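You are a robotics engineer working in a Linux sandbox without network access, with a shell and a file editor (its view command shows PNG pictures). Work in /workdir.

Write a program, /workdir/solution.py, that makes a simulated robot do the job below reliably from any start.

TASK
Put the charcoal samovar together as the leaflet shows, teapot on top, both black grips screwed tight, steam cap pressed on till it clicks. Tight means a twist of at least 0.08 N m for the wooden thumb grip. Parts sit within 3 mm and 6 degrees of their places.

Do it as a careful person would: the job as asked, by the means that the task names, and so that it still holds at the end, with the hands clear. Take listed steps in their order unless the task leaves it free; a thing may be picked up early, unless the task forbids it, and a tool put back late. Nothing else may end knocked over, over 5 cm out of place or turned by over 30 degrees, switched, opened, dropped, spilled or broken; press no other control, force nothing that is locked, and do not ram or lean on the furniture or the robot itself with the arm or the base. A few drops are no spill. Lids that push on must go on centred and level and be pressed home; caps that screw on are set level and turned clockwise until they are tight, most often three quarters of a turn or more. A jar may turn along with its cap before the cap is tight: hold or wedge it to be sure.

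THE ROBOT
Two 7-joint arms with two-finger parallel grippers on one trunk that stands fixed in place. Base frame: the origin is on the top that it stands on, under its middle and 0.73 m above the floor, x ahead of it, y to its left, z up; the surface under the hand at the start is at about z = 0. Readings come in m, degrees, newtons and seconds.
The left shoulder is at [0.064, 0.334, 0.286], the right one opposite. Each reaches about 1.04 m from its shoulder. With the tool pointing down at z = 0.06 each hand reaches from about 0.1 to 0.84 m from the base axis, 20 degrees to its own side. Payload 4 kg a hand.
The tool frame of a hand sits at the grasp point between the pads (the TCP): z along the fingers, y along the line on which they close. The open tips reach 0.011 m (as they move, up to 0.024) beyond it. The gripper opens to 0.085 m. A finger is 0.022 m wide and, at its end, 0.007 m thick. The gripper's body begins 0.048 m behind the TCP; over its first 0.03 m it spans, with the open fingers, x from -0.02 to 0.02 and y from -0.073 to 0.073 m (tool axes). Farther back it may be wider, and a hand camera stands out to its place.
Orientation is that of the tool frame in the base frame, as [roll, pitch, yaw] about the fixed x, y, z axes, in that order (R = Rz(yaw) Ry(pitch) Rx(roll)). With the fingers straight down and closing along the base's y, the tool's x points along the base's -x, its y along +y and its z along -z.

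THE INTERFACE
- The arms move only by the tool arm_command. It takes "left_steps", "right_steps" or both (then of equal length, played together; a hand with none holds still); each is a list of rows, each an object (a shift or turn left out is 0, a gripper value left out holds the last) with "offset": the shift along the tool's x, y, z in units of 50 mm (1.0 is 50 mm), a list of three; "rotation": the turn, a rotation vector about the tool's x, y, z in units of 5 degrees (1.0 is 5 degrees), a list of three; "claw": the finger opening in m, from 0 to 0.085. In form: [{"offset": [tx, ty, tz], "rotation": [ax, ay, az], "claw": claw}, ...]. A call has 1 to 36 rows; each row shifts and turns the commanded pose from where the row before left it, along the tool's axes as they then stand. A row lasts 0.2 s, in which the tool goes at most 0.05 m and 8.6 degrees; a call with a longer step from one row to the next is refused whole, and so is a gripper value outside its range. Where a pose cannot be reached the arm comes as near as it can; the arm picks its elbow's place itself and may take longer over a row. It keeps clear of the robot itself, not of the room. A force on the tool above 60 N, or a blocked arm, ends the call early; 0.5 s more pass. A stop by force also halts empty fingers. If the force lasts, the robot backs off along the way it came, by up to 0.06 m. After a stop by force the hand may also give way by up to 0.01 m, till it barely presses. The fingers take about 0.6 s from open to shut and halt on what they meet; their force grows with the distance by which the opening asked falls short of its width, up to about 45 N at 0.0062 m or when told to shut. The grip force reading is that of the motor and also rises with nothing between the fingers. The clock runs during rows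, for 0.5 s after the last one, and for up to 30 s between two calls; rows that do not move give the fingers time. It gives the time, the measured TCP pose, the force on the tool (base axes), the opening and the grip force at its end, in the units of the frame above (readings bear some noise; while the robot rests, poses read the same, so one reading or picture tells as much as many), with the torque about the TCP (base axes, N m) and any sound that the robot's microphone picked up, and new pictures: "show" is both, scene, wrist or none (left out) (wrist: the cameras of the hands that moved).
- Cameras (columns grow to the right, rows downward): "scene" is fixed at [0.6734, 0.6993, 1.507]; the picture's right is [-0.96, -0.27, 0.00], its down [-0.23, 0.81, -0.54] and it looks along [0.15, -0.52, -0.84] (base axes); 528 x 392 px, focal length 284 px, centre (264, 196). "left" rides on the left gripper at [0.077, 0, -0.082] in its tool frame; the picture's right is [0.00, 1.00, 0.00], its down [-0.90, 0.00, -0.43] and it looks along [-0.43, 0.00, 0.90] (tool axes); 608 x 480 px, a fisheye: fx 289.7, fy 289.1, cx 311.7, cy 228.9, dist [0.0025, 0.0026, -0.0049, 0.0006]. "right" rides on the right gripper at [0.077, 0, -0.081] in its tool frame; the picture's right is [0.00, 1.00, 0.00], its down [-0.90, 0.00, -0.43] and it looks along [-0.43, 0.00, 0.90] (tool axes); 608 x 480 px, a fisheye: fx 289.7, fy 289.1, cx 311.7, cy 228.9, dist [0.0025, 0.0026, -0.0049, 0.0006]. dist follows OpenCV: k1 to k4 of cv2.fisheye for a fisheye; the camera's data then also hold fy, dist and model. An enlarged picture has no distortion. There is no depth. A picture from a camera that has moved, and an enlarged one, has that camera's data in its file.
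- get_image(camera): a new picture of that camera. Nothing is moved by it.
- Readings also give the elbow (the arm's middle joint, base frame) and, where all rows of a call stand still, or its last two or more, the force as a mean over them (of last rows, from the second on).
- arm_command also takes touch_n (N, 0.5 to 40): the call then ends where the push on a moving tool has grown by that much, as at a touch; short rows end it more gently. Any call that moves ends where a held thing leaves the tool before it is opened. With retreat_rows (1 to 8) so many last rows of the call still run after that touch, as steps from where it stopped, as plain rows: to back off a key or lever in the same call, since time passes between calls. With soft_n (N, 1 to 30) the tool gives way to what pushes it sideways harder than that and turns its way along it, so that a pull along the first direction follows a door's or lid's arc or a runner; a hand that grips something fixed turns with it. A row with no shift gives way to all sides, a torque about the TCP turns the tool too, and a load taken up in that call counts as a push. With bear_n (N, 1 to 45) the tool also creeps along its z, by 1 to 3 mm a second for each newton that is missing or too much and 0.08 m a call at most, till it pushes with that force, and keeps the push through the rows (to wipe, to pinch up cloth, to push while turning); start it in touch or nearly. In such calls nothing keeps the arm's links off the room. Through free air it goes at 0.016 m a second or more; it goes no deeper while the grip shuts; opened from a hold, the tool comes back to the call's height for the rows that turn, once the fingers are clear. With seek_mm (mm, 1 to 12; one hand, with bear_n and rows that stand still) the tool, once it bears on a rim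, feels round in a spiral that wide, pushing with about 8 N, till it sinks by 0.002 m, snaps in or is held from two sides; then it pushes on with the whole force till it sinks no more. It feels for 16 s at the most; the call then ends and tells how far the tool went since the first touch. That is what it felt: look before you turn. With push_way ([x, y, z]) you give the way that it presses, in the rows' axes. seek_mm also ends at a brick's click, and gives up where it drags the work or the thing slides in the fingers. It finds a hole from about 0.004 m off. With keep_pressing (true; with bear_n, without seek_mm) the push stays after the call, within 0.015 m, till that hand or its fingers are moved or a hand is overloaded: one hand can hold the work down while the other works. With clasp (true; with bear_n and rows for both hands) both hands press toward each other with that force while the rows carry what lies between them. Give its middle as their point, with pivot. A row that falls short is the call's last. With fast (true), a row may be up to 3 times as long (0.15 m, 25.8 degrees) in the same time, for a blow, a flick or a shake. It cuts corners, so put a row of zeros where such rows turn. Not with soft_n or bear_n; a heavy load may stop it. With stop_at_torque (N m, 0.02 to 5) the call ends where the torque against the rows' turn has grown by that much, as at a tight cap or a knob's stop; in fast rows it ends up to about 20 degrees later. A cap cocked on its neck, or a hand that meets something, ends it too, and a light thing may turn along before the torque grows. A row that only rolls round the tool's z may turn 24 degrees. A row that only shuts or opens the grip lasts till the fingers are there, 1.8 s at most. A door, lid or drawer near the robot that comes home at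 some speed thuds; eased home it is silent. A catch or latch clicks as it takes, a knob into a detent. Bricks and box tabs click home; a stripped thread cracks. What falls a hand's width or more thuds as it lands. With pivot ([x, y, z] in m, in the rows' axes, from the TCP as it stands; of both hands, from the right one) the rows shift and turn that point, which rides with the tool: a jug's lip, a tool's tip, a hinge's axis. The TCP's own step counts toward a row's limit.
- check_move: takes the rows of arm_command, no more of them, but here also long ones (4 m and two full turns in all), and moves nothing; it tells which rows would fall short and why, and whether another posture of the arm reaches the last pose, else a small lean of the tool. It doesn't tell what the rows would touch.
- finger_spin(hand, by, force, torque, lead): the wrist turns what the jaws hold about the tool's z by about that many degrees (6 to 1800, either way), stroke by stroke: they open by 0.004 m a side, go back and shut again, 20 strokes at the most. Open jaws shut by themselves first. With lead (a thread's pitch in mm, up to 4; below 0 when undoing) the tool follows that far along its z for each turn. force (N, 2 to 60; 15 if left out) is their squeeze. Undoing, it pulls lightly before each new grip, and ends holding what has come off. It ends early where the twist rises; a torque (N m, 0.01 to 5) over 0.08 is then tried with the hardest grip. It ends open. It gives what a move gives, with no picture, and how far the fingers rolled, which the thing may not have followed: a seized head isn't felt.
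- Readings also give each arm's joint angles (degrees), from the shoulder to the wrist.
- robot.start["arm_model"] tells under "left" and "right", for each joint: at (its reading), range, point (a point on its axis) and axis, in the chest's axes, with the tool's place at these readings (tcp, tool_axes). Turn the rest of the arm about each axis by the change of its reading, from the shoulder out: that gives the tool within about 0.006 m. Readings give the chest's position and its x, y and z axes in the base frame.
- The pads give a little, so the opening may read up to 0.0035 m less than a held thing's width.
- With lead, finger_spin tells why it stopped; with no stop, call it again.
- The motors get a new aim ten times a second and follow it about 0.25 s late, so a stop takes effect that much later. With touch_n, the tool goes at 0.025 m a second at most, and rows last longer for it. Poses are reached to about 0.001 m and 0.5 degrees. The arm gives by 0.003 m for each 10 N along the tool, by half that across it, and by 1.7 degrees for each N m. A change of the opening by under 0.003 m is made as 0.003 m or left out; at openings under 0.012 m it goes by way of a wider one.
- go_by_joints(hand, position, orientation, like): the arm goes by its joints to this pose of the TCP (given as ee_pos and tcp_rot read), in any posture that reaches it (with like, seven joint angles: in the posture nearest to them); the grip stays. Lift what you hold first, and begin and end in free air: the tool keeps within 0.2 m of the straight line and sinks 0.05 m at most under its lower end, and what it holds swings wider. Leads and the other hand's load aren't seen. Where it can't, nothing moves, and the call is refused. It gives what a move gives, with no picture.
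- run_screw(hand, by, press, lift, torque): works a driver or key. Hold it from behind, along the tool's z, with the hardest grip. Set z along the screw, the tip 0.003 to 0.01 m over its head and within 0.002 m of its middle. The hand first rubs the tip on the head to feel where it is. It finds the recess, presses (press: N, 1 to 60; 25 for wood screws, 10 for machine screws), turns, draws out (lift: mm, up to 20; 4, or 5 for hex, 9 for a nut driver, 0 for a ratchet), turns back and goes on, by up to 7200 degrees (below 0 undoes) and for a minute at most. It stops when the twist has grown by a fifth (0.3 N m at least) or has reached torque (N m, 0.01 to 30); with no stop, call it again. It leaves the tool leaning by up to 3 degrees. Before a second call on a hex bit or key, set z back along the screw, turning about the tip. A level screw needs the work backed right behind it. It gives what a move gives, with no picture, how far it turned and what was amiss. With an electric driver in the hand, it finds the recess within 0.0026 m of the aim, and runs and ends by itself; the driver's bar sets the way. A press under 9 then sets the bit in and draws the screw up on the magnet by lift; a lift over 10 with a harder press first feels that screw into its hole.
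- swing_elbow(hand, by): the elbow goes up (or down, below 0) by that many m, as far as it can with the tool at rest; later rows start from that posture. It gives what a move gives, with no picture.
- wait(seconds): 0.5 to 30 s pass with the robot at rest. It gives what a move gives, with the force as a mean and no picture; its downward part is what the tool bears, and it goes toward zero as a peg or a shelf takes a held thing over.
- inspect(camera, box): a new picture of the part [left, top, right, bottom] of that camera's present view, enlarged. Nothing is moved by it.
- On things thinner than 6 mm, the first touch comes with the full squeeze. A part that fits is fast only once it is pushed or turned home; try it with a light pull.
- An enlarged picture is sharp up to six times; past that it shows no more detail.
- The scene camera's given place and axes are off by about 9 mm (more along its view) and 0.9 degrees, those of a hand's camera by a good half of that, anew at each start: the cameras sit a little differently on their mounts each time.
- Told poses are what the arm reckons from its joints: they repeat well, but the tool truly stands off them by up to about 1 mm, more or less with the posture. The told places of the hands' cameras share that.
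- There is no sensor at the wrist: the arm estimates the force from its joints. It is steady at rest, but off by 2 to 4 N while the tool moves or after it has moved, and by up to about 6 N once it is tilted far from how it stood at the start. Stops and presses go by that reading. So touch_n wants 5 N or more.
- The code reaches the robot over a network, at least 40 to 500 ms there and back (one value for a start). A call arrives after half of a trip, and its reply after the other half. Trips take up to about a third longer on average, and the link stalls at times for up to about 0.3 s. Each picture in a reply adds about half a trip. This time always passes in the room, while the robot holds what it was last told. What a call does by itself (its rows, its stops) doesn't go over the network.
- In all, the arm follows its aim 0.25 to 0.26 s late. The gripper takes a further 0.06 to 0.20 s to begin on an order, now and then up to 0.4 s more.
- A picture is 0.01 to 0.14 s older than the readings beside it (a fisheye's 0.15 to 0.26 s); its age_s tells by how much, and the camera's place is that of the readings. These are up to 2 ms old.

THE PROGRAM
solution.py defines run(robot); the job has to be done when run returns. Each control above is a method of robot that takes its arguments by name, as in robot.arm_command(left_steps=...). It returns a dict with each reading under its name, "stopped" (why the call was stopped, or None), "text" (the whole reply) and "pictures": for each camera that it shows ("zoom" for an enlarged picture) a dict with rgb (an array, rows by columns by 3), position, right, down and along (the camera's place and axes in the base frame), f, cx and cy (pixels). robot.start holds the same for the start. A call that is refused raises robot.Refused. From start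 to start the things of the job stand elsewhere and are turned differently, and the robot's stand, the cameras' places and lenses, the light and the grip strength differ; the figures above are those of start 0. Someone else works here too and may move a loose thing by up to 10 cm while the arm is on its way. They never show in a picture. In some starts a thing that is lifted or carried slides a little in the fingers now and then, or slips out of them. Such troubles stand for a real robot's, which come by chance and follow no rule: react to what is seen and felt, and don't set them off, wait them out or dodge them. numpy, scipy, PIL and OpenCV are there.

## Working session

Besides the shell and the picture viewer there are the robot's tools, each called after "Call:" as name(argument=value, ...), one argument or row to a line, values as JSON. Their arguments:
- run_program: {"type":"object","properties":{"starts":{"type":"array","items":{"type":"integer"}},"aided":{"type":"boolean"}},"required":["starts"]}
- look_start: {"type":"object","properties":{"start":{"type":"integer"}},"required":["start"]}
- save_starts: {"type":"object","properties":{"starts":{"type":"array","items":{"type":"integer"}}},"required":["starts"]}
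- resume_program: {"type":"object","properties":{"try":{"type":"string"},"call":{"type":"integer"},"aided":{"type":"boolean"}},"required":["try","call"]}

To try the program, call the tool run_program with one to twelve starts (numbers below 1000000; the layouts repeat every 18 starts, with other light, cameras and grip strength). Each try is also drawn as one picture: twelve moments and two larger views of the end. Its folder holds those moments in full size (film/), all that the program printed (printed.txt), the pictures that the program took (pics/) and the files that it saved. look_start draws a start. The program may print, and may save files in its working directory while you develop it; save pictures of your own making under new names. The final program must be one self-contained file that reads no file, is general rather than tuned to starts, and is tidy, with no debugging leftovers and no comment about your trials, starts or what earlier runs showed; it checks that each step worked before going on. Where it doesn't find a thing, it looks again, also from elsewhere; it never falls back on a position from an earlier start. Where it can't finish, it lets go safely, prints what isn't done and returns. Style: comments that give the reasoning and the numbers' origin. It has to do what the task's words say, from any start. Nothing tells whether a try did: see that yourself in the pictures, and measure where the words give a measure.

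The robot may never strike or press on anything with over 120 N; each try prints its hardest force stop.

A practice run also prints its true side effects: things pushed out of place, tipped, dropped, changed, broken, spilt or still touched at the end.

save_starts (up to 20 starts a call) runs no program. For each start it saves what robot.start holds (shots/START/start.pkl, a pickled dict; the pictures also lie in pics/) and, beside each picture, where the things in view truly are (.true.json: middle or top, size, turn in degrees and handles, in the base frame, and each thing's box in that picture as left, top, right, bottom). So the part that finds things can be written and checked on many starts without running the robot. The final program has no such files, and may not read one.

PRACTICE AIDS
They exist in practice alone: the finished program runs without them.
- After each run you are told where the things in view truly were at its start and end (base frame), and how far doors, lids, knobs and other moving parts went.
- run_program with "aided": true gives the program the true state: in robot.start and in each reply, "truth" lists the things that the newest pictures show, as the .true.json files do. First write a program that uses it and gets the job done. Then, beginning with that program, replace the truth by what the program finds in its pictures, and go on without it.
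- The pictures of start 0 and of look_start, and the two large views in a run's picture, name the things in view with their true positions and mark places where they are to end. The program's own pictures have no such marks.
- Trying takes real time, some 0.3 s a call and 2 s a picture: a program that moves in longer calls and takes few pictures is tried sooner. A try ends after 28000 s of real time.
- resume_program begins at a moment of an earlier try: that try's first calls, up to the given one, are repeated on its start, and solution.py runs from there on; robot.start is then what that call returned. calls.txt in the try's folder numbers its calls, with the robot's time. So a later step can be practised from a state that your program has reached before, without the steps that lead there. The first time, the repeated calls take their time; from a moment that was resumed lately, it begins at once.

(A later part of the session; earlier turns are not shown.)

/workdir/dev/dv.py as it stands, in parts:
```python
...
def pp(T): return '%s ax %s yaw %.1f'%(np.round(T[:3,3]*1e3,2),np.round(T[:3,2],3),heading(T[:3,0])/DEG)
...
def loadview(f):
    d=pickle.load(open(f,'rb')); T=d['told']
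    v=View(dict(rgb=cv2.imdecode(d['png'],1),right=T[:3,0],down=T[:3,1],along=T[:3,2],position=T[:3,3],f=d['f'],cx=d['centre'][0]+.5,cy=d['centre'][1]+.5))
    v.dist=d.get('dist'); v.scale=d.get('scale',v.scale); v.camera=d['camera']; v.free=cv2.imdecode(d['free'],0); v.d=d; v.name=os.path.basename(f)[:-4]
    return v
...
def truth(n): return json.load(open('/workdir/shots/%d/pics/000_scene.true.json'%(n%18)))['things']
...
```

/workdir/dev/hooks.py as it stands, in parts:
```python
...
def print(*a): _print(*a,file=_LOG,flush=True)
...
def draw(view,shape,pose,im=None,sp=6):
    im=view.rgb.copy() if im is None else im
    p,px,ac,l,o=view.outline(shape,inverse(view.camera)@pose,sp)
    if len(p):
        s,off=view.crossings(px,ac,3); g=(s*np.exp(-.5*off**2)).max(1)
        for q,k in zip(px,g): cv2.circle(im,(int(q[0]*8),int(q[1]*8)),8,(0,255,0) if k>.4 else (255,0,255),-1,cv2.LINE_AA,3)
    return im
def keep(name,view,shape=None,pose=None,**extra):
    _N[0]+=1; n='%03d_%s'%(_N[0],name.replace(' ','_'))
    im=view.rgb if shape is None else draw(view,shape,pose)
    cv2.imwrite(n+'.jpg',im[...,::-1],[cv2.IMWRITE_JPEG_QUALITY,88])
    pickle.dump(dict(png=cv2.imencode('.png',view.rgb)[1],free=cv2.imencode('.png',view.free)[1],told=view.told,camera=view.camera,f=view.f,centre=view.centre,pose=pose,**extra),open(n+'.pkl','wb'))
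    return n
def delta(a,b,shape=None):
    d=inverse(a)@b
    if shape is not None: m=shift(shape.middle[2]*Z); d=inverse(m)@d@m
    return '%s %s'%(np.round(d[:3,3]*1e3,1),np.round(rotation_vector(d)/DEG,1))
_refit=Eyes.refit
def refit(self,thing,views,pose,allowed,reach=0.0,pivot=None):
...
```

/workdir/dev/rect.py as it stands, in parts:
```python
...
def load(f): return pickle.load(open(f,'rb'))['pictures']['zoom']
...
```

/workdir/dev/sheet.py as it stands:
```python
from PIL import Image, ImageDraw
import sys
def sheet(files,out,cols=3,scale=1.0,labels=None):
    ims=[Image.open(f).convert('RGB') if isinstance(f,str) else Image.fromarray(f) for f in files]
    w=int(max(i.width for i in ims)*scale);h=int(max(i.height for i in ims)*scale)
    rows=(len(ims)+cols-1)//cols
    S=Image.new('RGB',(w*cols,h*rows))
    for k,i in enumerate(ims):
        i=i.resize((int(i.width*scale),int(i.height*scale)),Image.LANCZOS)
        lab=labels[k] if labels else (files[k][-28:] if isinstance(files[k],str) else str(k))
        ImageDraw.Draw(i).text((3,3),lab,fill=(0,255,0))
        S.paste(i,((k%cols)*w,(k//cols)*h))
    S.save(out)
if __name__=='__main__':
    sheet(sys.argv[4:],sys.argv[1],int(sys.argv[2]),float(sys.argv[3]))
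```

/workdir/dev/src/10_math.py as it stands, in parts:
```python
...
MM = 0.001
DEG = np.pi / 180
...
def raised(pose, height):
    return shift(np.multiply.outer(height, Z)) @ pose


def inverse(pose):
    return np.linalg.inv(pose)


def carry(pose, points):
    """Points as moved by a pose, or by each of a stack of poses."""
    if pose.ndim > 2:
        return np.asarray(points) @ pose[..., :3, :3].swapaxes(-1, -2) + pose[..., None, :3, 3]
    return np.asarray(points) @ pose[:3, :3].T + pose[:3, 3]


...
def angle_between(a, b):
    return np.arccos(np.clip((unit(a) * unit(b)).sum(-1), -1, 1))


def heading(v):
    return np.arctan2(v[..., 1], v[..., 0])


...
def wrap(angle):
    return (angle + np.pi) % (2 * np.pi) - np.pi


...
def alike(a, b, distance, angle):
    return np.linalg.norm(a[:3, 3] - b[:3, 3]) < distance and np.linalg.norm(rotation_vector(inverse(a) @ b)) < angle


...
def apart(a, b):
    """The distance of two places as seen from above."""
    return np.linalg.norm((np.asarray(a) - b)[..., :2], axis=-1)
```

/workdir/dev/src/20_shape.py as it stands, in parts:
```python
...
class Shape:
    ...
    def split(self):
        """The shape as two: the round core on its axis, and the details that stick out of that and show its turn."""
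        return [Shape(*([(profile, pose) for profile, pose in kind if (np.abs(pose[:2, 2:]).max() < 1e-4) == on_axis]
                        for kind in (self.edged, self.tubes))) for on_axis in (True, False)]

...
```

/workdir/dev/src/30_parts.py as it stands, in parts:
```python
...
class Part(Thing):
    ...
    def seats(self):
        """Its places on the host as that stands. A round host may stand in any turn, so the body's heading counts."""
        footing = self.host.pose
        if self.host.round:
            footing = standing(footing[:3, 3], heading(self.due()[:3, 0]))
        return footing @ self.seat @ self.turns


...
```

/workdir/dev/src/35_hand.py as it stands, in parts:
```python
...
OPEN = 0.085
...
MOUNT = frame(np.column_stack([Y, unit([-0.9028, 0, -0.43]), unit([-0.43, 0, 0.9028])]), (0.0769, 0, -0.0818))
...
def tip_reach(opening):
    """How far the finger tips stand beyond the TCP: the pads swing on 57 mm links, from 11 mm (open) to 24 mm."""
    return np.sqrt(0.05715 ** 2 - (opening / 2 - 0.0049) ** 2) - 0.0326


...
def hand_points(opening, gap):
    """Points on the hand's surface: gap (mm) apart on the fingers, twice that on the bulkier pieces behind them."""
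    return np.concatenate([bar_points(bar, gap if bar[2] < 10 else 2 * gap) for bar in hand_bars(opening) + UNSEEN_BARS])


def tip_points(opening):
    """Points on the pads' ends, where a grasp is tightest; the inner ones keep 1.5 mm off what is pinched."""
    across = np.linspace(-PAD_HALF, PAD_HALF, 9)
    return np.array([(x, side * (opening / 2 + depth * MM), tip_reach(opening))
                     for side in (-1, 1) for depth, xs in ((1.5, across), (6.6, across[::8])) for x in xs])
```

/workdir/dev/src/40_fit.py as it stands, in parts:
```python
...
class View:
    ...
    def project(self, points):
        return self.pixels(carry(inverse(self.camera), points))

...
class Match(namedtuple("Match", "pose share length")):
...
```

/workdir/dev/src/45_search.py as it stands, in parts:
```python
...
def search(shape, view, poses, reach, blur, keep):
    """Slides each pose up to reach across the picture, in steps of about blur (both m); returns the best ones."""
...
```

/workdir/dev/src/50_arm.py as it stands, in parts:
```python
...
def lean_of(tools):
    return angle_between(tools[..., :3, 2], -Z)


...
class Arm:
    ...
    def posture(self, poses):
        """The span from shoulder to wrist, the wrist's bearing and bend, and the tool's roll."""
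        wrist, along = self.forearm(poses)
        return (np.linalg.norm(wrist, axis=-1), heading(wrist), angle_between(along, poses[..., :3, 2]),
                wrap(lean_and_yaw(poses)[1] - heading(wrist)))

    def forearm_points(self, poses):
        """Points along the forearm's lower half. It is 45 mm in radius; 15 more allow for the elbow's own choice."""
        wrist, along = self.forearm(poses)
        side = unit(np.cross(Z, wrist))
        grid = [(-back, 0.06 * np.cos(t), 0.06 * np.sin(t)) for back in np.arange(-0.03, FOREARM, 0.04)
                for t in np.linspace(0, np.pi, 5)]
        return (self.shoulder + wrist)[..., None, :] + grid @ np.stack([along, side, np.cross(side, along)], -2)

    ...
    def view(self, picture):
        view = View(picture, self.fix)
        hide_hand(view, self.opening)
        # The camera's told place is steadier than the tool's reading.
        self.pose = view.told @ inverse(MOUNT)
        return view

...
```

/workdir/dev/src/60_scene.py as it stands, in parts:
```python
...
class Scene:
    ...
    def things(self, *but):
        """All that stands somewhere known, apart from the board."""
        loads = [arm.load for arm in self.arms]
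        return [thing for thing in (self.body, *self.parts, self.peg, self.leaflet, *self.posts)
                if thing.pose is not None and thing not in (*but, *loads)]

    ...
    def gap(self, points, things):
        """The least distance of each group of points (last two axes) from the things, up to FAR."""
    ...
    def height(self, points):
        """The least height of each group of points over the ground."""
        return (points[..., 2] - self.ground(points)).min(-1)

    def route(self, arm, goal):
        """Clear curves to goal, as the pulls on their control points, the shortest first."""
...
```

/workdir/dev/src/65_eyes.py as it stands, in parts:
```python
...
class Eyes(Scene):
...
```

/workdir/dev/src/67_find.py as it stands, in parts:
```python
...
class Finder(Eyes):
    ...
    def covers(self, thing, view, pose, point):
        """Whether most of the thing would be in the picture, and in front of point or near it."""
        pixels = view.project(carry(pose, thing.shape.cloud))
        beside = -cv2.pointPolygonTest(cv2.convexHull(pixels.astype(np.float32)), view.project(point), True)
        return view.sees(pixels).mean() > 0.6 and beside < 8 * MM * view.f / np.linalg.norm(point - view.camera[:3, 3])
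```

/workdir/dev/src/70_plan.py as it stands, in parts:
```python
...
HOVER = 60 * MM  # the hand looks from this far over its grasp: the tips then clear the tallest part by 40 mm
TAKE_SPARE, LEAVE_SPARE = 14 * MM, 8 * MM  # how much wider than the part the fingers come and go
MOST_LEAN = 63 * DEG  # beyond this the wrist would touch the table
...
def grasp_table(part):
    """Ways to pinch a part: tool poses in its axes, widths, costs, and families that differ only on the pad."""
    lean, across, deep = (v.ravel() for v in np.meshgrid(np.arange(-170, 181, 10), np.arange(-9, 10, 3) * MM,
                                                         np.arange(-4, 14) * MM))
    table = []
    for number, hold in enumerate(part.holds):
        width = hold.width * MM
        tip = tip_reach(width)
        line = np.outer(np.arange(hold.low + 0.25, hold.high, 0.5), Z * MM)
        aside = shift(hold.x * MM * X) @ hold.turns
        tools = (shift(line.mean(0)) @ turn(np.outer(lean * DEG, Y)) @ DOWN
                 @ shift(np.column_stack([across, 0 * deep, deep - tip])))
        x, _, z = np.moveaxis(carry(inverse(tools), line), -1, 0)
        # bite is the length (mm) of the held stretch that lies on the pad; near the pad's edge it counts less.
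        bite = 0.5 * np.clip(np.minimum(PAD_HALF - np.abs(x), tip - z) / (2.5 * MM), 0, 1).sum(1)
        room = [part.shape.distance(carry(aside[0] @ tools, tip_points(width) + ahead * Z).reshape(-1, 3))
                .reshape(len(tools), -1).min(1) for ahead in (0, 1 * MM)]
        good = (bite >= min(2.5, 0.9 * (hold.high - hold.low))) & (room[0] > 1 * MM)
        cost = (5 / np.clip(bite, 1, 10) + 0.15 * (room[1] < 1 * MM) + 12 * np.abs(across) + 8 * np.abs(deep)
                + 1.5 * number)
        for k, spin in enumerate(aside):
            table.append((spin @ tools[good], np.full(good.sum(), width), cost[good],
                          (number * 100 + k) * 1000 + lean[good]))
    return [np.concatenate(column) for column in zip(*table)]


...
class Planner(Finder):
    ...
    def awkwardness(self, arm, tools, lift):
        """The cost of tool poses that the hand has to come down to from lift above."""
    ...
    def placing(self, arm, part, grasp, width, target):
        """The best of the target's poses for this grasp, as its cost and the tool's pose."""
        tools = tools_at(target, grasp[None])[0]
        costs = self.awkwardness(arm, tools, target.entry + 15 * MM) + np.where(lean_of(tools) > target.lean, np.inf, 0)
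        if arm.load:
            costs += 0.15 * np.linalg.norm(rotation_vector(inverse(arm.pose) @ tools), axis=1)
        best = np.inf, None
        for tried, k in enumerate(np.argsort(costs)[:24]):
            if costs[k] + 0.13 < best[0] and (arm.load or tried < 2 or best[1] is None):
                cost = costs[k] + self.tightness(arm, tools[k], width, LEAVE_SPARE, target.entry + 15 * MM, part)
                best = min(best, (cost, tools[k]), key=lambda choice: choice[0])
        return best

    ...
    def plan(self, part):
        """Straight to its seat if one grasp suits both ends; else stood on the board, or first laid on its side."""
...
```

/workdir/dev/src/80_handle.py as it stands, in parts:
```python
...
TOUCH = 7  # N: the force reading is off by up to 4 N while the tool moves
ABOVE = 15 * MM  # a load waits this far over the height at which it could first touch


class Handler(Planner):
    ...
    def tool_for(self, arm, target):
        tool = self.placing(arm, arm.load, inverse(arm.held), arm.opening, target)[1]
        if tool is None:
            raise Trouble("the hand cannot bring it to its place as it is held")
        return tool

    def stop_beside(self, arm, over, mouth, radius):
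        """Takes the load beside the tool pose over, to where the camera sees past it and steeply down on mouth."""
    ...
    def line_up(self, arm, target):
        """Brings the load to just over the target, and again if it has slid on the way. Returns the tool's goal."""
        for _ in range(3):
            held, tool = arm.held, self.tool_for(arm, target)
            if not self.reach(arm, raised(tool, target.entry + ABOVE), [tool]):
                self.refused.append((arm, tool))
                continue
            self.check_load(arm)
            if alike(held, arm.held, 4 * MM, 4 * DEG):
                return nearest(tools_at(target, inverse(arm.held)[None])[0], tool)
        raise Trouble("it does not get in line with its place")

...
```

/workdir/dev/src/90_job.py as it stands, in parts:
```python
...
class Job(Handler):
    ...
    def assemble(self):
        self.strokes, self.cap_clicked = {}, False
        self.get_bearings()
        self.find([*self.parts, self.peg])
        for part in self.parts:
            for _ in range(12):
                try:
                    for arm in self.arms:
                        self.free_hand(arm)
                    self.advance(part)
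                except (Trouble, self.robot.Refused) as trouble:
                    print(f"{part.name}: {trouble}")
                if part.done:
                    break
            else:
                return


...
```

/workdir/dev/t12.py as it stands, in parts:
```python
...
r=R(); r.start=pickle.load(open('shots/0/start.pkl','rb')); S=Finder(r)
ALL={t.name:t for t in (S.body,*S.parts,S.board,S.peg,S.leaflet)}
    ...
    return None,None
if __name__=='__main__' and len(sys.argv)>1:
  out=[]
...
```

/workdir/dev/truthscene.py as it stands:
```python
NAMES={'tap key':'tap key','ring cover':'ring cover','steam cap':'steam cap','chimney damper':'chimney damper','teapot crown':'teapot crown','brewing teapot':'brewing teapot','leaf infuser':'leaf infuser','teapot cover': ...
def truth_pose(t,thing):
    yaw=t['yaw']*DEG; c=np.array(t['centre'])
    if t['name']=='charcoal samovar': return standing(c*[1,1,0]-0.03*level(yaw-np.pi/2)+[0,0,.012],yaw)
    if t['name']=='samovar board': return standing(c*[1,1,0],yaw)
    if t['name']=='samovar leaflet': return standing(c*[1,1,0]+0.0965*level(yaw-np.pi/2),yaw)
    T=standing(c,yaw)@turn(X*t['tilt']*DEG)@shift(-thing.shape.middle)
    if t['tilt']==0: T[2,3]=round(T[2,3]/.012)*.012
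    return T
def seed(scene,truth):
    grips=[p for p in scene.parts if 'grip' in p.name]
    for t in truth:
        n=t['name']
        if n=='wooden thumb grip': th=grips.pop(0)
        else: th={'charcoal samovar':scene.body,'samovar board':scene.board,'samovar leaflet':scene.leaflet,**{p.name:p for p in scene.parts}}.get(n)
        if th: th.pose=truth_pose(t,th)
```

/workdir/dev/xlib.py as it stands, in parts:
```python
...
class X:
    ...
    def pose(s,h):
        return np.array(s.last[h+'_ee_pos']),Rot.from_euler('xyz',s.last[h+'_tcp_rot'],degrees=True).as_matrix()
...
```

```bash
cd /workdir && export OMP_NUM_THREADS=1 && cat > dev/t15.py <<'E'
exec(open('dev/t12.py').read().split("if __name__")[0])
import re
R=[o for f in ('viz/id_a.pkl','viz/id_b.pkl') for o in pickle.load(open(f,'rb'))]
from collections import defaultdict
good=defaultdict(list)
tl=lambda T: angle_between(T[:3,2],Z)/DEG
for f,name,t,res,sc in R:
    line=f[9:-9]+' %s: '%(name and (name[-7:],t['tilt']),)+' | '.join('%s%s %.2f %.0f'%(n[-7:],'' if up else '~%.0f'%tl(m[0]),m[1],Match(*m).merit) for n,up,m in res[:3])
    res=[r for r in res if Match(*r[2]).sure]
    if not res:
        if name: print('MISS',line)
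        continue
    n,up,m=res[0]
    if n=='peg': good['peg'].append((round(m[1],2),round(tl(m[0])))); continue
    T=truth(int(re.search(r'start(\d+)',f).group(1)))+pickle.load(open(f,'rb'))['truth']
    c=[t for t in T if (t['name']==n or 'grip' in n and 'grip' in t['name']) and np.linalg.norm(carry(m[0],ALL[n].shape.middle)-t['centre'])<.006 and abs(tl(m[0])-t['tilt'])<9]
    if not c: print('FALSE',line); continue
    if ALL[n].large and abs(wrap(heading(m[0][:3,0])-c[0]['yaw']*DEG))>2*DEG: print('YAW',line,wrap(heading(m[0][:3,0])-c[0]['yaw']*DEG)/DEG)
print(good)
E
python dev/t15.py | cut -c1-900
```

```text
MISS start10/029 ('t cover', 0): t cover~4 0.39 112
MISS start12/020 (' teapot', 0): peg~90 0.38 31
MISS start2/025 ('t cover', 32): 
FALSE start2/040 None:  teapot~20 0.57 201 | t crown~48 0.71 102 | peg~114 0.91 73
defaultdict(<class 'list'>, {'peg': [(np.float64(0.9), 180), (np.float64(0.7), 0), (np.float64(0.83), 0), (np.float64(0.83), 0), (np.float64(0.73), 0), (np.float64(0.7), 0), (np.float64(0.82), 0), (np.float64(0.71), 0), (np.float64(0.78), 0), (np.float64(0.81), 0), (np.float64(0.86), 180), (np.float64(0.67), 0), (np.float64(0.82), 0), (np.float64(0.82), 0), (np.float64(0.74), 0), (np.float64(0.83), 0), (np.float64(0.81), 0), (np.float64(0.78), 0), (np.float64(0.78), 0), (np.float64(0.83), 0), (np.float64(0.82), 0), (np.float64(0.79), 0), (np.float64(0.83), 0), (np.float64(0.84), 0), (np.float64(0.94), 180), (np.float64(0.79), 0), (np.float64(0.79), 0), (np.float64(0.77), 0), (np.float64(0.78), 0), (np.float64(0.79), 0)]})
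```

```bash
cd /workdir && export OMP_NUM_THREADS=1 && cat > /tmp/q.py <<'E'
exec(open('dev/t12.py').read().split("if __name__")[0])
res={o[0]:o for f in glob.glob('viz/id_?.pkl') for o in pickle.load(open(f,'rb'))}
ims=[];L=[]
for key in ['start10/029','start2/025','start2/040','start2/020','start2/039','start17/036']:
    f=[k for k in res if key in k][0]; v=loadview(f); im=v.rgb.copy()
    if res[f][3]: n,up,m=res[f][3][0]; im=draw(v,ALL[n].shape,m[0],sp=7)
    cv2.circle(im,v.project(v.d['point']).astype(int),6,(255,0,0),2); ims.append(im); L.append(key)
sheet(ims,'viz/s.png',3,.6,L)
E
python /tmp/q.py
```

```text
(no output)
```

View /workdir/viz/s.png

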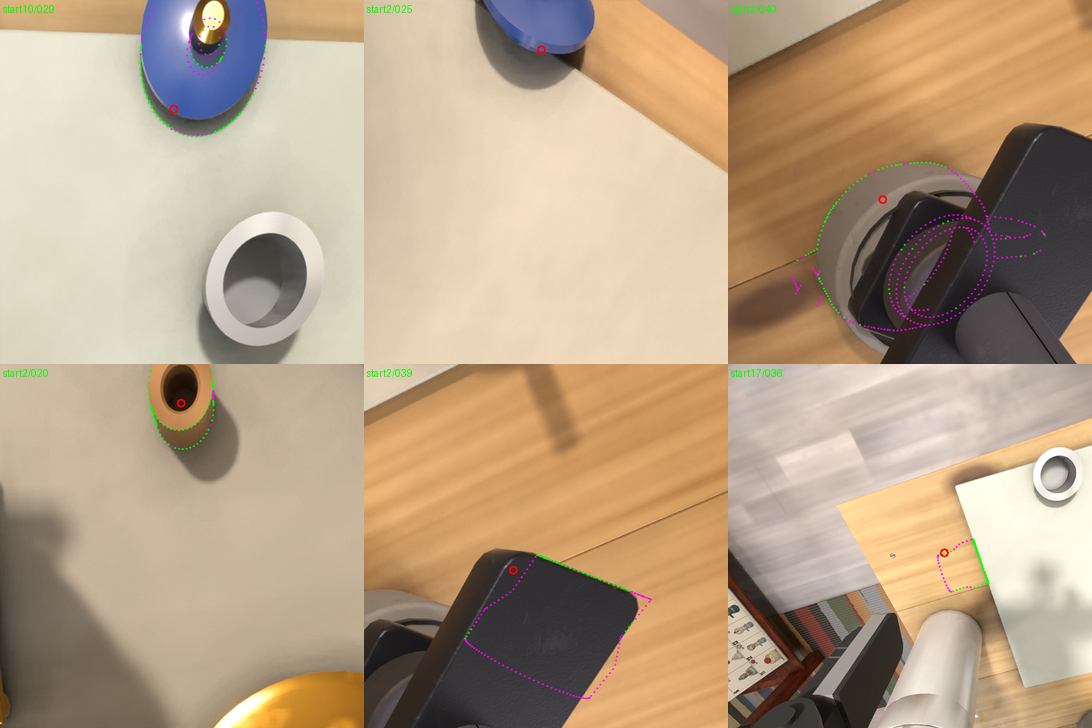

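```bash
cd /workdir && export OMP_NUM_THREADS=1 && python - <<'E'
def sub(p,a,b,cnt=1):
    s=open(p).read(); assert a in s,(p,a); open(p,'w').write(s.replace(a,b) if cnt==0 else s.replace(a,b,cnt))
p='dev/src/67_find.py'
sub(p,'''        """Whether most of the thing would be in the picture, and in front of point or near it."""
        pixels = view.project(carry(pose, thing.shape.cloud))
''','''        """Whether the thing has room at pose, most of it would be in the picture, and in front of point or near it."""
        if self.gap(carry(pose, thing.shape.cloud), self.things(thing)) < -6 * MM:
            return False
        pixels = view.project(carry(pose, thing.shape.cloud))
''')
p='dev/src/70_plan.py'
sub(p,'target.entry + 15 * MM','target.entry + ABOVE',0)
sub(p,'TAKE_SPARE, LEAVE_SPARE =','ABOVE = 15 * MM  # a load waits this far over the height at which it could first touch\nTAKE_SPARE, LEAVE_SPARE =')
sub('dev/src/80_handle.py','ABOVE = 15 * MM  # a load waits this far over the height at which it could first touch\n','')
s=open('dev/hooks.py').read()
i=s.index('_refit=Eyes.refit')
s=s[:i]+'''def T_(J): return 't%.0f'%_START[1].last['time']
def tr(J,thing,pose):
    T=_START[1].last.get('truth')
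    c=[t for t in T or () if t['name']==thing.name or 'grip' in t['name'] and 'grip' in thing.name or t['name']=='charcoal samovar' and thing.name=='samovar body']
    if not c: return ''
    m=carry(pose,thing.members[0].shape.middle); t=min(c,key=lambda t:np.linalg.norm(m-t['centre']))
    if thing.name=='samovar body': return ' TRUE %s %.0f'%(np.round((pose-truth_pose(t,thing))[:2,3]*1e3,1),wrap(heading(pose[:3,0])-t['yaw']*DEG)/DEG)
    return ' TRUE %s tilt %.0f/%d'%(np.round((m-t['centre'])*1e3),angle_between(pose[:3,2],Z)/DEG,t['tilt'])+('' if thing.round else ' dyaw %.0f'%(wrap(heading(pose[:3,0])-t['yaw']*DEG)/DEG))
def ctx(J): return dict(things=[(t.name,t.pose) for t in (*J.things(),J.board) if t.pose is not None],held=[(a.load.name,a.pose@a.held) for a in J.arms if a.load],truth=_START[1].last.get('truth'))
def wrapm(cls,name):
    old=getattr(cls,name)
    def deco(f):
        setattr(cls,name,lambda *a,**k:f(old,*a,**k))
    return deco
@wrapm(Eyes,'refit')
def _(old,self,thing,views,pose,allowed,reach=0.0,pivot=None):
    m=old(self,thing,views,pose,allowed,reach,pivot)
    ns=[keep(('held_' if pivot is not None else '')+thing.name,v,thing.shape,m.pose,prior=pose,pivot=pivot,allowed=allowed,share=m.share,**ctx(self)) for v in views]
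    d=delta(pose,m.pose,thing.shape) if pivot is None else delta(pivot,m.pose@inverse(pose)@pivot)
    print('  %s sh %.2f len %.0f d %s%s'%(ns[0],m.share,m.length,d,tr(self,thing,m.pose)))
    return m
@wrapm(Eyes,'check_load')
def _(old,self,arm):
    h=arm.held; old(self,arm)
    if not alike(h,arm.held,2*MM,3*DEG): print('  LOAD MOVED',delta(h,arm.held),tr(self,arm.load,arm.pose@arm.held))
@wrapm(Arm,'look')
def _(old,self,point,radius):
    v=old(self,point,radius); _START[2]=v; return v
@wrapm(Arm,'glance')
def _(old,self):
    v=old(self); keep('glance_'+self.side,v,dist=v.dist,scale=v.scale); return v
@wrapm(Finder,'recognise')
def _(old,self,thing,view,point):
    m=old(self,thing,view,point); view.__dict__.setdefault('rec',[]).append((m.merit,thing,m)); return m
@wrapm(Finder,'identify')
def _(old,self,arm,point):
    c=ctx(self); r=old(self,arm,point); v=_START[2]; rec=sorted(v.rec,key=lambda r:-r[0]); _,th,m=rec[0]
    n=keep('spot',v,th.shape,m.pose,point=point,**c)
    print('  %s %s %s %s%s'%(T_(self),n,'FOUND' if r else 'none %s'%point,' | '.join('%s %.2f %.0f'%(t.name[-10:],m.share,k) for k,t,m in rec[:2] if k>0),tr(self,th,m.pose) if r else ''))
    return r
@wrapm(Finder,'examine')
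def _(old,self,arm,part):
    p=part.pose; c=ctx(self)
    try: old(self,arm,part)
    finally:
        v=_START[2]; m=v.rec[0][2]; n=keep('examine_'+part.name,v,part.shape,p if part.pose is None else part.pose,prior=p,**c)
        print('  %s anew %.2f %.0f'%(n,m.share,m.merit),'GONE' if part.pose is None else 'd '+delta(p,part.pose,part.shape)+tr(self,part,part.pose))
@wrapm(Arm,'note')
def _(old,self,reply):
    extra=[k+': '+str(v) for k,v in reply.items() if k in('heard','fingers rolled')]
    r=reply['stopped']
    if (r and 'changed by' not in r) or extra: print('    t',reply['time'],self.side,'STOP',(r or '')[:90],extra,'F',reply[self.side+'_ft_force'],'op',reply[self.side+'_opening'])
    return old(self,reply)
@wrapm(Arm,'sink')
def _(old,self,tool,high,low,pace,force):
    r=old(self,tool,high,low,pace,force); print('  sink',r,np.round((self.pose-tool)[:3,3]*1e3,1),'F',self.reply[self.side+'_ft_force'],'op %.1f'%(self.opening*1e3)); return r
@wrapm(Planner,'plan')
def _(old,self,part):
    p=old(self,part); T=part.pose@p.grasp
    print('%s cpu %.0f PLAN %s %s cost %.2f w %.0f lean %.0f tip %s %s'%(T_(self),time.process_time()-_T0,part.name,p.arm.side,p.cost,p.width*1e3,lean_of(T)/DEG,np.round(carry(p.grasp,[0,0,tip_reach(p.width)])*1e3),'seat' if p.target.is_seat else 'REST'))
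    return p
@wrapm(Scene,'reach')
def _(old,self,arm,goal,onward=()):
    r=old(self,arm,goal,onward)
    if not r: print('  NO REACH',arm.side,goal[:3,3],np.round(arm.posture(goal),2))
    return r
@wrapm(Arm,'unwind')
def _(old,self): print('  unwind',self.side); old(self)
@wrapm(Job,'misfit')
def _(old,self,part,pose):
    r=old(self,part,pose); print('  MISFIT %s aside %.1f up %.1f ang %.1f'%(part.name,r[0]*1e3,r[1]*1e3,r[2]/DEG)); return r
@wrapm(Job,'advance')
def _(old,self,part):
    save_state(self,part.name); print(T_(self),'call',_CALLS[0],'ADVANCE',part.name); old(self,part)
@wrapm(Job,'get_bearings')
def _(old,self):
    if not restore(self): old(self); save_state(self,'bearings'); print(T_(self),'bearings, fix',[delta(np.eye(4),a.fix) for a in self.arms])
def save_state(J,tag):
    st=dict(fix=[a.fix for a in J.arms],things={t.name:{k:getattr(t,k,None) for k in('pose','mounted','done','last_seen')} for t in (J.body,*J.parts,J.board,J.peg,J.leaflet)},calls=_CALLS[0],start={k:v for k,v in _START[0].items() if k!='pictures'},lens={a.side:{**a.lens,'rgb':a.lens['rgb'].shape} for a in J.arms})
    pickle.dump(st,open('state_%03d_%s.pkl'%(_CALLS[0],tag.replace(' ','_')),'wb'))
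_CALLS=[0]; _START=[None]*3
class Counted:
    def __init__(s,robot):
        s.r=robot; s.start=robot.start; s.Refused=robot.Refused
        if 'STATE' in globals():
            s.start={**STATE['start'],**robot.start,'pictures':{k:{**v,'rgb':np.zeros(v['rgb'],np.uint8)} for k,v in STATE['lens'].items()}}; _CALLS[0]=STATE['calls']
        _START[0]=s.last=s.start; _START[1]=s
    def __getattr__(s,n):
        f=getattr(s.r,n)
        def g(**k):
            _CALLS[0]+=1; r=f(**k)
            if 'time' in r: s.last=r
            return r
        return g
def restore(J):
    if 'STATE' not in globals(): return False
    for a,f in zip(J.arms,STATE['fix']): a.fix=f
    for t in (J.body,*J.parts,J.board,J.peg,J.leaflet): t.__dict__.update(STATE['things'][t.name])
    for g in J.grips: J.strokes[g]=0
    return True
_run=run
def run(robot):
    try: _run(Counted(robot))
    except Exception: print(traceback.format_exc()); raise
    finally: print('END',T_(0),'cpu %.0f'%(time.process_time()-_T0)); _print(open('log.txt').read().splitlines()[-2:])
'''
open('dev/hooks.py','w').write(s)
p='dev/src/90_job.py'
sub(p,'''            for _ in range(12):
                try:''','''            for _ in range(12):
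                if part.done:
                    break
                try:''')
sub(p,'''                if part.done:
                    break
            else:
                return
''','''            if not part.done:
                return
''')
E
cat > dev/t4.py <<'E'
exec(open('dev/dv.py').read())
class R: pass
for n in map(int,sys.argv[1:]):
    r=R(); r.start=pickle.load(open('shots/%d/start.pkl'%n,'rb')); t0=time.time()
    S=Job(r); seed(S,truth(n))
    for a in S.arms: a.pose=a.home
    print('start',n,'%.1f'%(time.time()-t0))
    def reach(arm,goal,onward=()):
        ok=next(S.route(arm,goal),None) is not None
        if ok: arm.pose=goal
        return ok
    S.reach=reach
    for p in S.parts:
        for k in range(4):
            t0=time.time()
            try: pl=S.plan(p)
            except Trouble as e: print('  ',p.name,e); break
            a=pl.arm; T=p.pose@pl.grasp; tip=carry(pl.grasp,[0,0,tip_reach(pl.width)])*1e3
            a.pose=a.home; a.opening=OPEN; r1=reach(a,raised(T,HOVER))
            a.pose=raised(T,HOVER); a.load=p; a.held=inverse(pl.grasp); a.opening=pl.width
            G=S.tool_for(a,pl.target); over=raised(G,pl.target.entry+.015); side=''
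            if pl.target.is_seat:
                mouth=carry(p.seats()[0],p.entry*Z)
                try: S.stop_beside(a,over,mouth,p.shape.high[1]+4*MM); side='side %s sl %.0f'%(np.round((inverse(over)@a.pose)[:3,3]*100),angle_between((a.pose@MOUNT)[:3,3]-mouth,Z)/DEG)
                except Trouble: side='NO SIDE'
            r2=reach(a,over)
            print('   %-14s %-5s c %.2f w %.0f lean %3.0f->%3.0f tip %s %s %s routes %d%d %.1fs'%(p.name[-14:],a.side,pl.cost,pl.width*1e3,lean_of(T)/DEG,lean_of(G)/DEG,np.round(tip,0),'seat' if pl.target.is_seat else 'REST %s'%np.round(G[:2,3],2),side,r1,r2,time.time()-t0))
            p.pose=raised(G@a.held,-pl.target.drop); a.load=None; a.pose=a.home
            if pl.target.is_seat: break
        p.pose=p.seats()[0]
E
python dev/t4.py 0 3
```

```text
start 0 2.8
   tap key        right c 2.75 w 4 lean   0->  0 tip [-0.  0. 47.] seat side [-6.  0.  0.] sl 7 routes 11 1.7s
   ring cover     right c 1.41 w 50 lean   0->  0 tip [-0.  0. 14.] seat side [-10.   6.  -7.] sl 17 routes 11 0.5s
   eft thumb grip right c 1.47 w 23 lean   0->  0 tip [-0. -0. 11.] seat side [-6. -0. -3.] sl 5 routes 11 2.1s
   ght thumb grip right c 1.48 w 23 lean   0->  0 tip [-0. -0. 11.] seat side [-6. -0.  0.] sl 6 routes 11 2.5s
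   steam cap      right c 1.94 w 16 lean   0->  0 tip [0. 0. 3.] seat side [-6.  0. -3.] sl 6 routes 11 2.2s
   chimney damper right c 1.59 w 14 lean   0->  0 tip [-0. -0. 14.] seat side [-4. -0. -3.] sl 11 routes 11 1.1s
   teapot crown   right c 1.07 w 58 lean   0->  0 tip [-0. -0. 34.] seat side [-6. -0.  0.] sl 5 routes 11 2.8s
   brewing teapot right c 1.20 w 10 lean   0->  0 tip [-60.   0.  19.] seat side [-3. 11.  0.] sl 39 routes 11 2.7s
   leaf infuser   right c 4.28 w 51 lean   0->  0 tip [-0. -0. 32.] seat side [-6.  0.  0.] sl 6 routes 11 2.1s
   teapot cover   right c 1.50 w 14 lean   0->  0 tip [-0. -0. 18.] seat side [-4. -0. -3.] sl 11 routes 11 4.3s
start 3 2.8
   tap key no grasp is within reach
   ring cover     right c 1.43 w 50 lean   0->  0 tip [ 0.  0. 14.] seat side [ -7. -10.  -3.] sl 32 routes 11 3.1s
   eft thumb grip right c 1.66 w 23 lean  10-> 10 tip [ 1. -1. 12.] seat side [-3.  1. -4.] sl 7 routes 11 1.2s
   ght thumb grip right c 2.23 w 23 lean  20-> 20 tip [-1.  1. 13.] seat side [-2. -1. -1.] sl 8 routes 11 1.9s
   steam cap no grasp is within reach
   chimney damper right c 1.90 w 14 lean  10-> 10 tip [-5. -5. 15.] seat side [-4.  1. -1.] sl 8 routes 11 2.2s
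   teapot crown   left  c 1.23 w 58 lean  10-> 10 tip [ 1.  0. 34.] seat side [-8. -0.  1.] sl 5 routes 11 1.3s
   brewing teapot right c 1.73 w 10 lean   0->  0 tip [-60.   0.  19.] seat side [-5. 13. -3.] sl 37 routes 11 3.1s
   leaf infuser   left  c 4.15 w 51 lean   0->  0 tip [-0.  0. 32.] seat side [-4. -0. -3.] sl 10 routes 11 0.9s
   teapot cover   left  c 1.42 w 14 lean   0->  0 tip [-0. -0. 18.] seat side [-6. -0.  0.] sl 7 routes 11 1.6s
```

```bash
cd /workdir && export OMP_NUM_THREADS=1 && cat > /tmp/q.py <<'E'
exec(open('dev/t12.py').read().split("if __name__")[0])
import re
R=[o for f in ('viz/id_a.pkl','viz/id_b.pkl') for o in pickle.load(open(f,'rb'))]
out={}
for f,name,t,res,sc in R:
    n0=int(re.search(r'start(\d+)',f).group(1))
    res=[r for r in res if Match(*r[2]).sure and Match(*r[2]).merit>230]
    if res and (not res[0][1] or res[0][0]=='peg'):
        n,up,m=res[0]; k=out.setdefault(n0,{})
        if n not in k or k[n][1]<m[1]: k[n]=(m[0],m[1])
for n0 in sorted(out): print(n0,[(n,round(angle_between(v[0][:3,2],Z)/DEG)) for n,v in out[n0].items()],[(t['name'],t['tilt']) for t in truth(n0) if t['tilt'] and 'leaflet' not in t['name']])
pickle.dump(out,open('viz/odd.pkl','wb'))
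E
python /tmp/q.py
python - <<'E'
s=open('/workdir/dev/t4.py').read()
s=s.replace("    for a in S.arms: a.pose=a.home\n","""    for a in S.arms: a.pose=a.home
    odd=set()
    for name,(P,_) in pickle.load(open('viz/odd.pkl','rb')).get(n,{}).items():
        th=S.peg if name=='peg' else min((p for p in S.parts if p.name[-7:]==name[-7:]),key=lambda p:apart(p.middle,P[:3,3])); th.pose=P; odd.add(th)
""",1)
s=s.replace("        for k in range(4):","        for k in range(4*(p in odd or 'ALL' in os.environ)):")
open('/workdir/dev/t4.py','w').write(s)
E
python dev/t4.py 1 2 3 4 5 8 9 10 12 13 17
```

```text
1 [('leaf infuser', 26), ('peg', 0)] [('leaf infuser', 26)]
2 [('peg', 180), ('teapot cover', 33), ('steam cap', 180)] [('teapot cover', 32), ('steam cap', 180)]
3 [('peg', 0), ('left thumb grip', 0), ('tap key', 100), ('steam cap', 152)] [('tap key', 101), ('steam cap', 151)]
4 [('peg', 0), ('leaf infuser', 25), ('chimney damper', 38)] [('chimney damper', 38), ('leaf infuser', 25)]
5 [('left thumb grip', 72), ('peg', 0)] [('wooden thumb grip', 72)]
8 [('peg', 0), ('tap key', 100)] [('tap key', 101)]
9 [('teapot crown', 22), ('peg', 0)] [('teapot crown', 22)]
10 [('steam cap', 180)] [('steam cap', 180)]
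12 [('peg', 0), ('chimney damper', 44), ('leaf infuser', 26)] [('chimney damper', 44), ('leaf infuser', 26)]
13 [('steam cap', 180), ('peg', 0), ('teapot cover', 29)] [('teapot cover', 29), ('steam cap', 180)]
17 [('left thumb grip', 180), ('peg', 180)] [('wooden thumb grip', 180)]
start 1 2.7
   leaf infuser   left  c 4.16 w 51 lean  23-> 30 tip [-2.  0. 33.] REST [0.33 0.3 ]  routes 11 3.8s
   leaf infuser   left  c 4.87 w 51 lean  10-> 10 tip [-0.  0. 32.] seat side [-8.  1.  1.] sl 6 routes 11 0.7s
start 2 2.6
   steam cap      right c 5.70 w 16 lean  50-> 40 tip [-0.  1.  7.] REST [ 0.66 -0.42]  routes 11 0.9s
   steam cap      right c 5.95 w 16 lean  60-> 30 tip [-2.  3.  7.] REST [ 0.66 -0.42]  routes 11 0.7s
   steam cap      right c 1.92 w 16 lean   0->  0 tip [0. 0. 3.] seat side [-6.  0.  0.] sl 7 routes 11 2.2s
   teapot cover   left  c 2.04 w 14 lean  23-> 10 tip [ 0.  0. 19.] seat side [-5.  1. -1.] sl 6 routes 11 2.7s
start 3 2.5
   tap key        right c 8.52 w 18 lean  40-> 60 tip [ 0.  0. 15.] REST [ 0.7  -0.31]  routes 11 0.6s
   tap key        right c 2.72 w 4 lean   0->  0 tip [-0.  0. 47.] seat side [-6. -0.  0.] sl 7 routes 11 2.0s
   eft thumb grip right c 1.65 w 23 lean  10-> 10 tip [ 1. -0. 13.] seat side [-3.  1. -4.] sl 7 routes 11 0.8s
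   steam cap no grasp is within reach
start 4 2.5
   chimney damper right c 2.28 w 14 lean  18-> 20 tip [-7. -7. 17.] seat side [-8. -1. -0.] sl 12 routes 11 0.8s
   leaf infuser   left  c 4.98 w 51 lean  15-> 10 tip [ 0.  0. 32.] seat side [-6. -1. -1.] sl 4 routes 11 1.4s
start 5 2.6
   ght thumb grip right c 4.15 w 23 lean  43-> 30 tip [-2. -3. 11.] seat side [-3. -2. -2.] sl 11 routes 11 1.5s
start 8 2.5
   tap key no grasp is within reach
start 9 2.6
   teapot crown   left  c 1.22 w 58 lean  12-> 10 tip [ 0.  0. 34.] seat side [-5.  1. -4.] sl 2 routes 11 1.9s
start 10 2.5
   steam cap      right c 5.29 w 16 lean  40-> 50 tip [2. 2. 8.] REST [ 0.72 -0.21]  routes 11 0.5s
   steam cap      left  c 6.31 w 16 lean  60-> 30 tip [3. 3. 7.] REST [ 0.62 -0.14]  routes 11 0.6s
   steam cap      right c 1.95 w 16 lean   0->  0 tip [0. 0. 3.] seat side [-6. -0. -3.] sl 8 routes 11 1.1s
start 12 2.6
   chimney damper no grasp is within reach
   leaf infuser no grasp is within reach
start 13 2.5
   steam cap      right c 5.51 w 16 lean  40-> 50 tip [-1. -3.  8.] REST [ 0.57 -0.28]  routes 11 1.4s
   steam cap no grasp is within reach
   teapot cover   left  c 1.91 w 14 lean  19-> 10 tip [ 0.  0. 19.] seat side [-5.  1. -1.] sl 6 routes 11 3.1s
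start 17 2.5
   ght thumb grip right c 6.13 w 23 lean  60-> 30 tip [-3. -3. 13.] REST [ 0.62 -0.37]  routes 11 0.4s
   ght thumb grip right c 4.71 w 23 lean  40-> 50 tip [-1. -1. 13.] REST [ 0.58 -0.25]  routes 11 0.4s
   ght thumb grip right c 1.44 w 23 lean   0->  0 tip [-0. -0. 11.] seat side [-6.  0.  0.] sl 9 routes 11 2.8s
```

```bash
cd /workdir && export OMP_NUM_THREADS=1 && cat > dev/t17.py <<'E'
exec(open('dev/dv.py').read())
from collections import Counter
class R: pass
def setup(n):
    r=R(); r.start=pickle.load(open('shots/%d/start.pkl'%n,'rb')); S=Job(r); seed(S,truth(n))
    for a in S.arms: a.pose=a.home
    for name,(P,_) in pickle.load(open('viz/odd.pkl','rb')).get(n,{}).items():
        th=S.peg if name=='peg' else min((p for p in S.parts if p.name[-7:]==name[-7:]),key=lambda p:apart(p.middle,P[:3,3])); th.pose=P
    return S
def why(S,part):
    for q in S.parts[:S.parts.index(part)]: q.pose=q.seats()[0]
    G,W,C,F=S.grasps[part]; T=part.pose@G
    print(part.name,pp(part.pose),'on board',carry(inverse(S.board.pose),part.middle),'lowest',S.height(carry(part.pose,part.shape.cloud)),'d shoulders',[round(float(apart(part.middle,a.shoulder)),2) for a in S.arms])
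    k=np.flatnonzero(lean_of(T)<MOST_LEAN); print(' lean ok',len(k))
    k=k[np.array([S.height(carry(T[i],tip_points(W[i]))) for i in k])>1.3*MM]; print(' tips ok',len(k))
    k=k[np.argsort(C[k])]; k=k[np.unique(F[k],return_index=True)[1]]; print(' families',len(k))
    for arm in S.arms:
        c=Counter(); ex=[]
        for g in k:
            if not np.isfinite(S.awkwardness(arm,T[g],HOVER)): c['strain']+=1; continue
            w=min(W[g]+TAKE_SPARE,OPEN)
            pts=np.concatenate([carry(T[g],hand_points(W[g],6)),*carry(raised(T[g],np.linspace(0,HOVER,4)),hand_points(w,6))])
            if S.height(pts)<.8*MM: c['ground']+=1; continue
            if S.gap(pts,S.things(part))<.8*MM: c[min(S.things(part),key=lambda t:S.gap(pts,[t])).name]+=1; continue
            if S.gap(arm.forearm_points(T[g]),S.things(part))<.8*MM: c['forearm']+=1; continue
            if S.gap(carry(T[g],hand_points(W[g]+3*MM,6)),[part])<.3*MM: c['self']+=1; continue
            if S.gap(np.concatenate(carry(raised(T[g],np.linspace(.1,.7,4)*HOVER),hand_points(W[g]+10*MM,6))),[part])<.3*MM: c['sweep']+=1; continue
            c['ok']+=1; ex.append((int(W[g]*1e3),round(lean_of(T[g])/DEG),round(angle_between(G[g][:3,2],-Z)/DEG)))
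        print(' ',arm.side,dict(c),sorted(ex,key=lambda e:e[2])[:8])
if __name__=='__main__' and len(sys.argv)>1:
  for a in sys.argv[1:]:
    n,i=map(int,a.split(':')); S=setup(n); why(S,S.parts[i])
E
python dev/t17.py 3:4 8:0 12:5 12:8
```

```text
steam cap [ 458.41 -289.38   15.9 ] ax [-0.304 -0.347 -0.887] yaw -26.2 on board [-0.1851  0.1945  0.0082] lowest -0.001933995675580974 d shoulders [0.74, 0.4]
 lean ok 31708
 tips ok 5816
 families 294
  left {'ground': 109, 'strain': 159, 'samovar body': 1, 'leaflet': 24, 'ok': 1} [(16, 57, 150)]
  right {'ground': 174, 'strain': 50, 'samovar body': 1, 'leaflet': 68, 'ok': 1} [(16, 57, 150)]
tap key [ 412.61 -264.97   12.34] ax [-0.759 -0.626 -0.181] yaw 129.5 on board [-0.1279  0.2123  0.0069] lowest -0.0008368677055841673 d shoulders [0.7, 0.34]
 lean ok 17908
 tips ok 512
 families 66
  left {'strain': 28, 'ground': 10, 'samovar body': 12, 'ok': 10, 'self': 4, 'leaflet': 2} [(18, 10, 90), (34, 10, 90), (34, 0, 100), (34, 0, 100), (34, 10, 110), (34, 10, 110), (18, 20, 120), (18, 20, 120)]
  right {'self': 6, 'ground': 12, 'strain': 24, 'samovar body': 12, 'ok': 10, 'leaflet': 2} [(18, 10, 90), (34, 10, 90), (34, 0, 100), (34, 0, 100), (34, 10, 110), (34, 10, 110), (18, 20, 120), (18, 20, 120)]
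chimney damper [ 661.58 -481.74    7.91] ax [-0.494 -0.493  0.716] yaw -10.7 on board [-0.4585  0.1765  0.0168] lowest -0.2675503302378227 d shoulders [1.01, 0.61]
 lean ok 21329
 tips ok 0
 families 0
  left {} []
  right {} []
leaf infuser [174.67 340.7    8.88] ax [-0.312  0.315  0.896] yaw 1.5 on board [ 0.4756 -0.0696  0.0255] lowest -0.2648949932904447 d shoulders [0.11, 0.68]
 lean ok 16060
 tips ok 0
 families 0
  left {} []
  right {} []
```

```bash
cd /workdir && export OMP_NUM_THREADS=1 && cat > /tmp/q.py <<'E'
exec(open('dev/t17.py').read().split("if __name__")[0])
ims=[]
for n,pat in ((3,'runs/016_start3/*second_steam*.pkl'),(8,'runs/017_start8/*second_tap*.pkl'),(3,'runs/016_start3/028*.pkl')):
    S=setup(n)
    for f in glob.glob(pat):
        v=loadview(f); L=dict(v.d['things'])['leaflet']; im=draw(v,S.leaflet.shape,L,col=(255,0,0)); ims.append(im)
        print(f,carry(inverse(L),S.cap.middle if n==3 else S.parts[0].middle),carry(inverse(S.leaflet.pose),S.cap.middle if n==3 else S.parts[0].middle))
sheet(ims,'viz/s.png',3,.7)
E
python /tmp/q.py
```

```text
runs/017_start8/032_second_tap_key.pkl [ 0.1474 -0.0458  0.0069] [ 0.1473 -0.0505  0.0069]
runs/017_start8/031_second_tap_key.pkl [ 0.1474 -0.0458  0.0069] [ 0.1473 -0.0505  0.0069]
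runs/016_start3/028_spot.pkl [ 0.1637 -0.0071  0.0082] [ 0.1637 -0.0071  0.0082]
```

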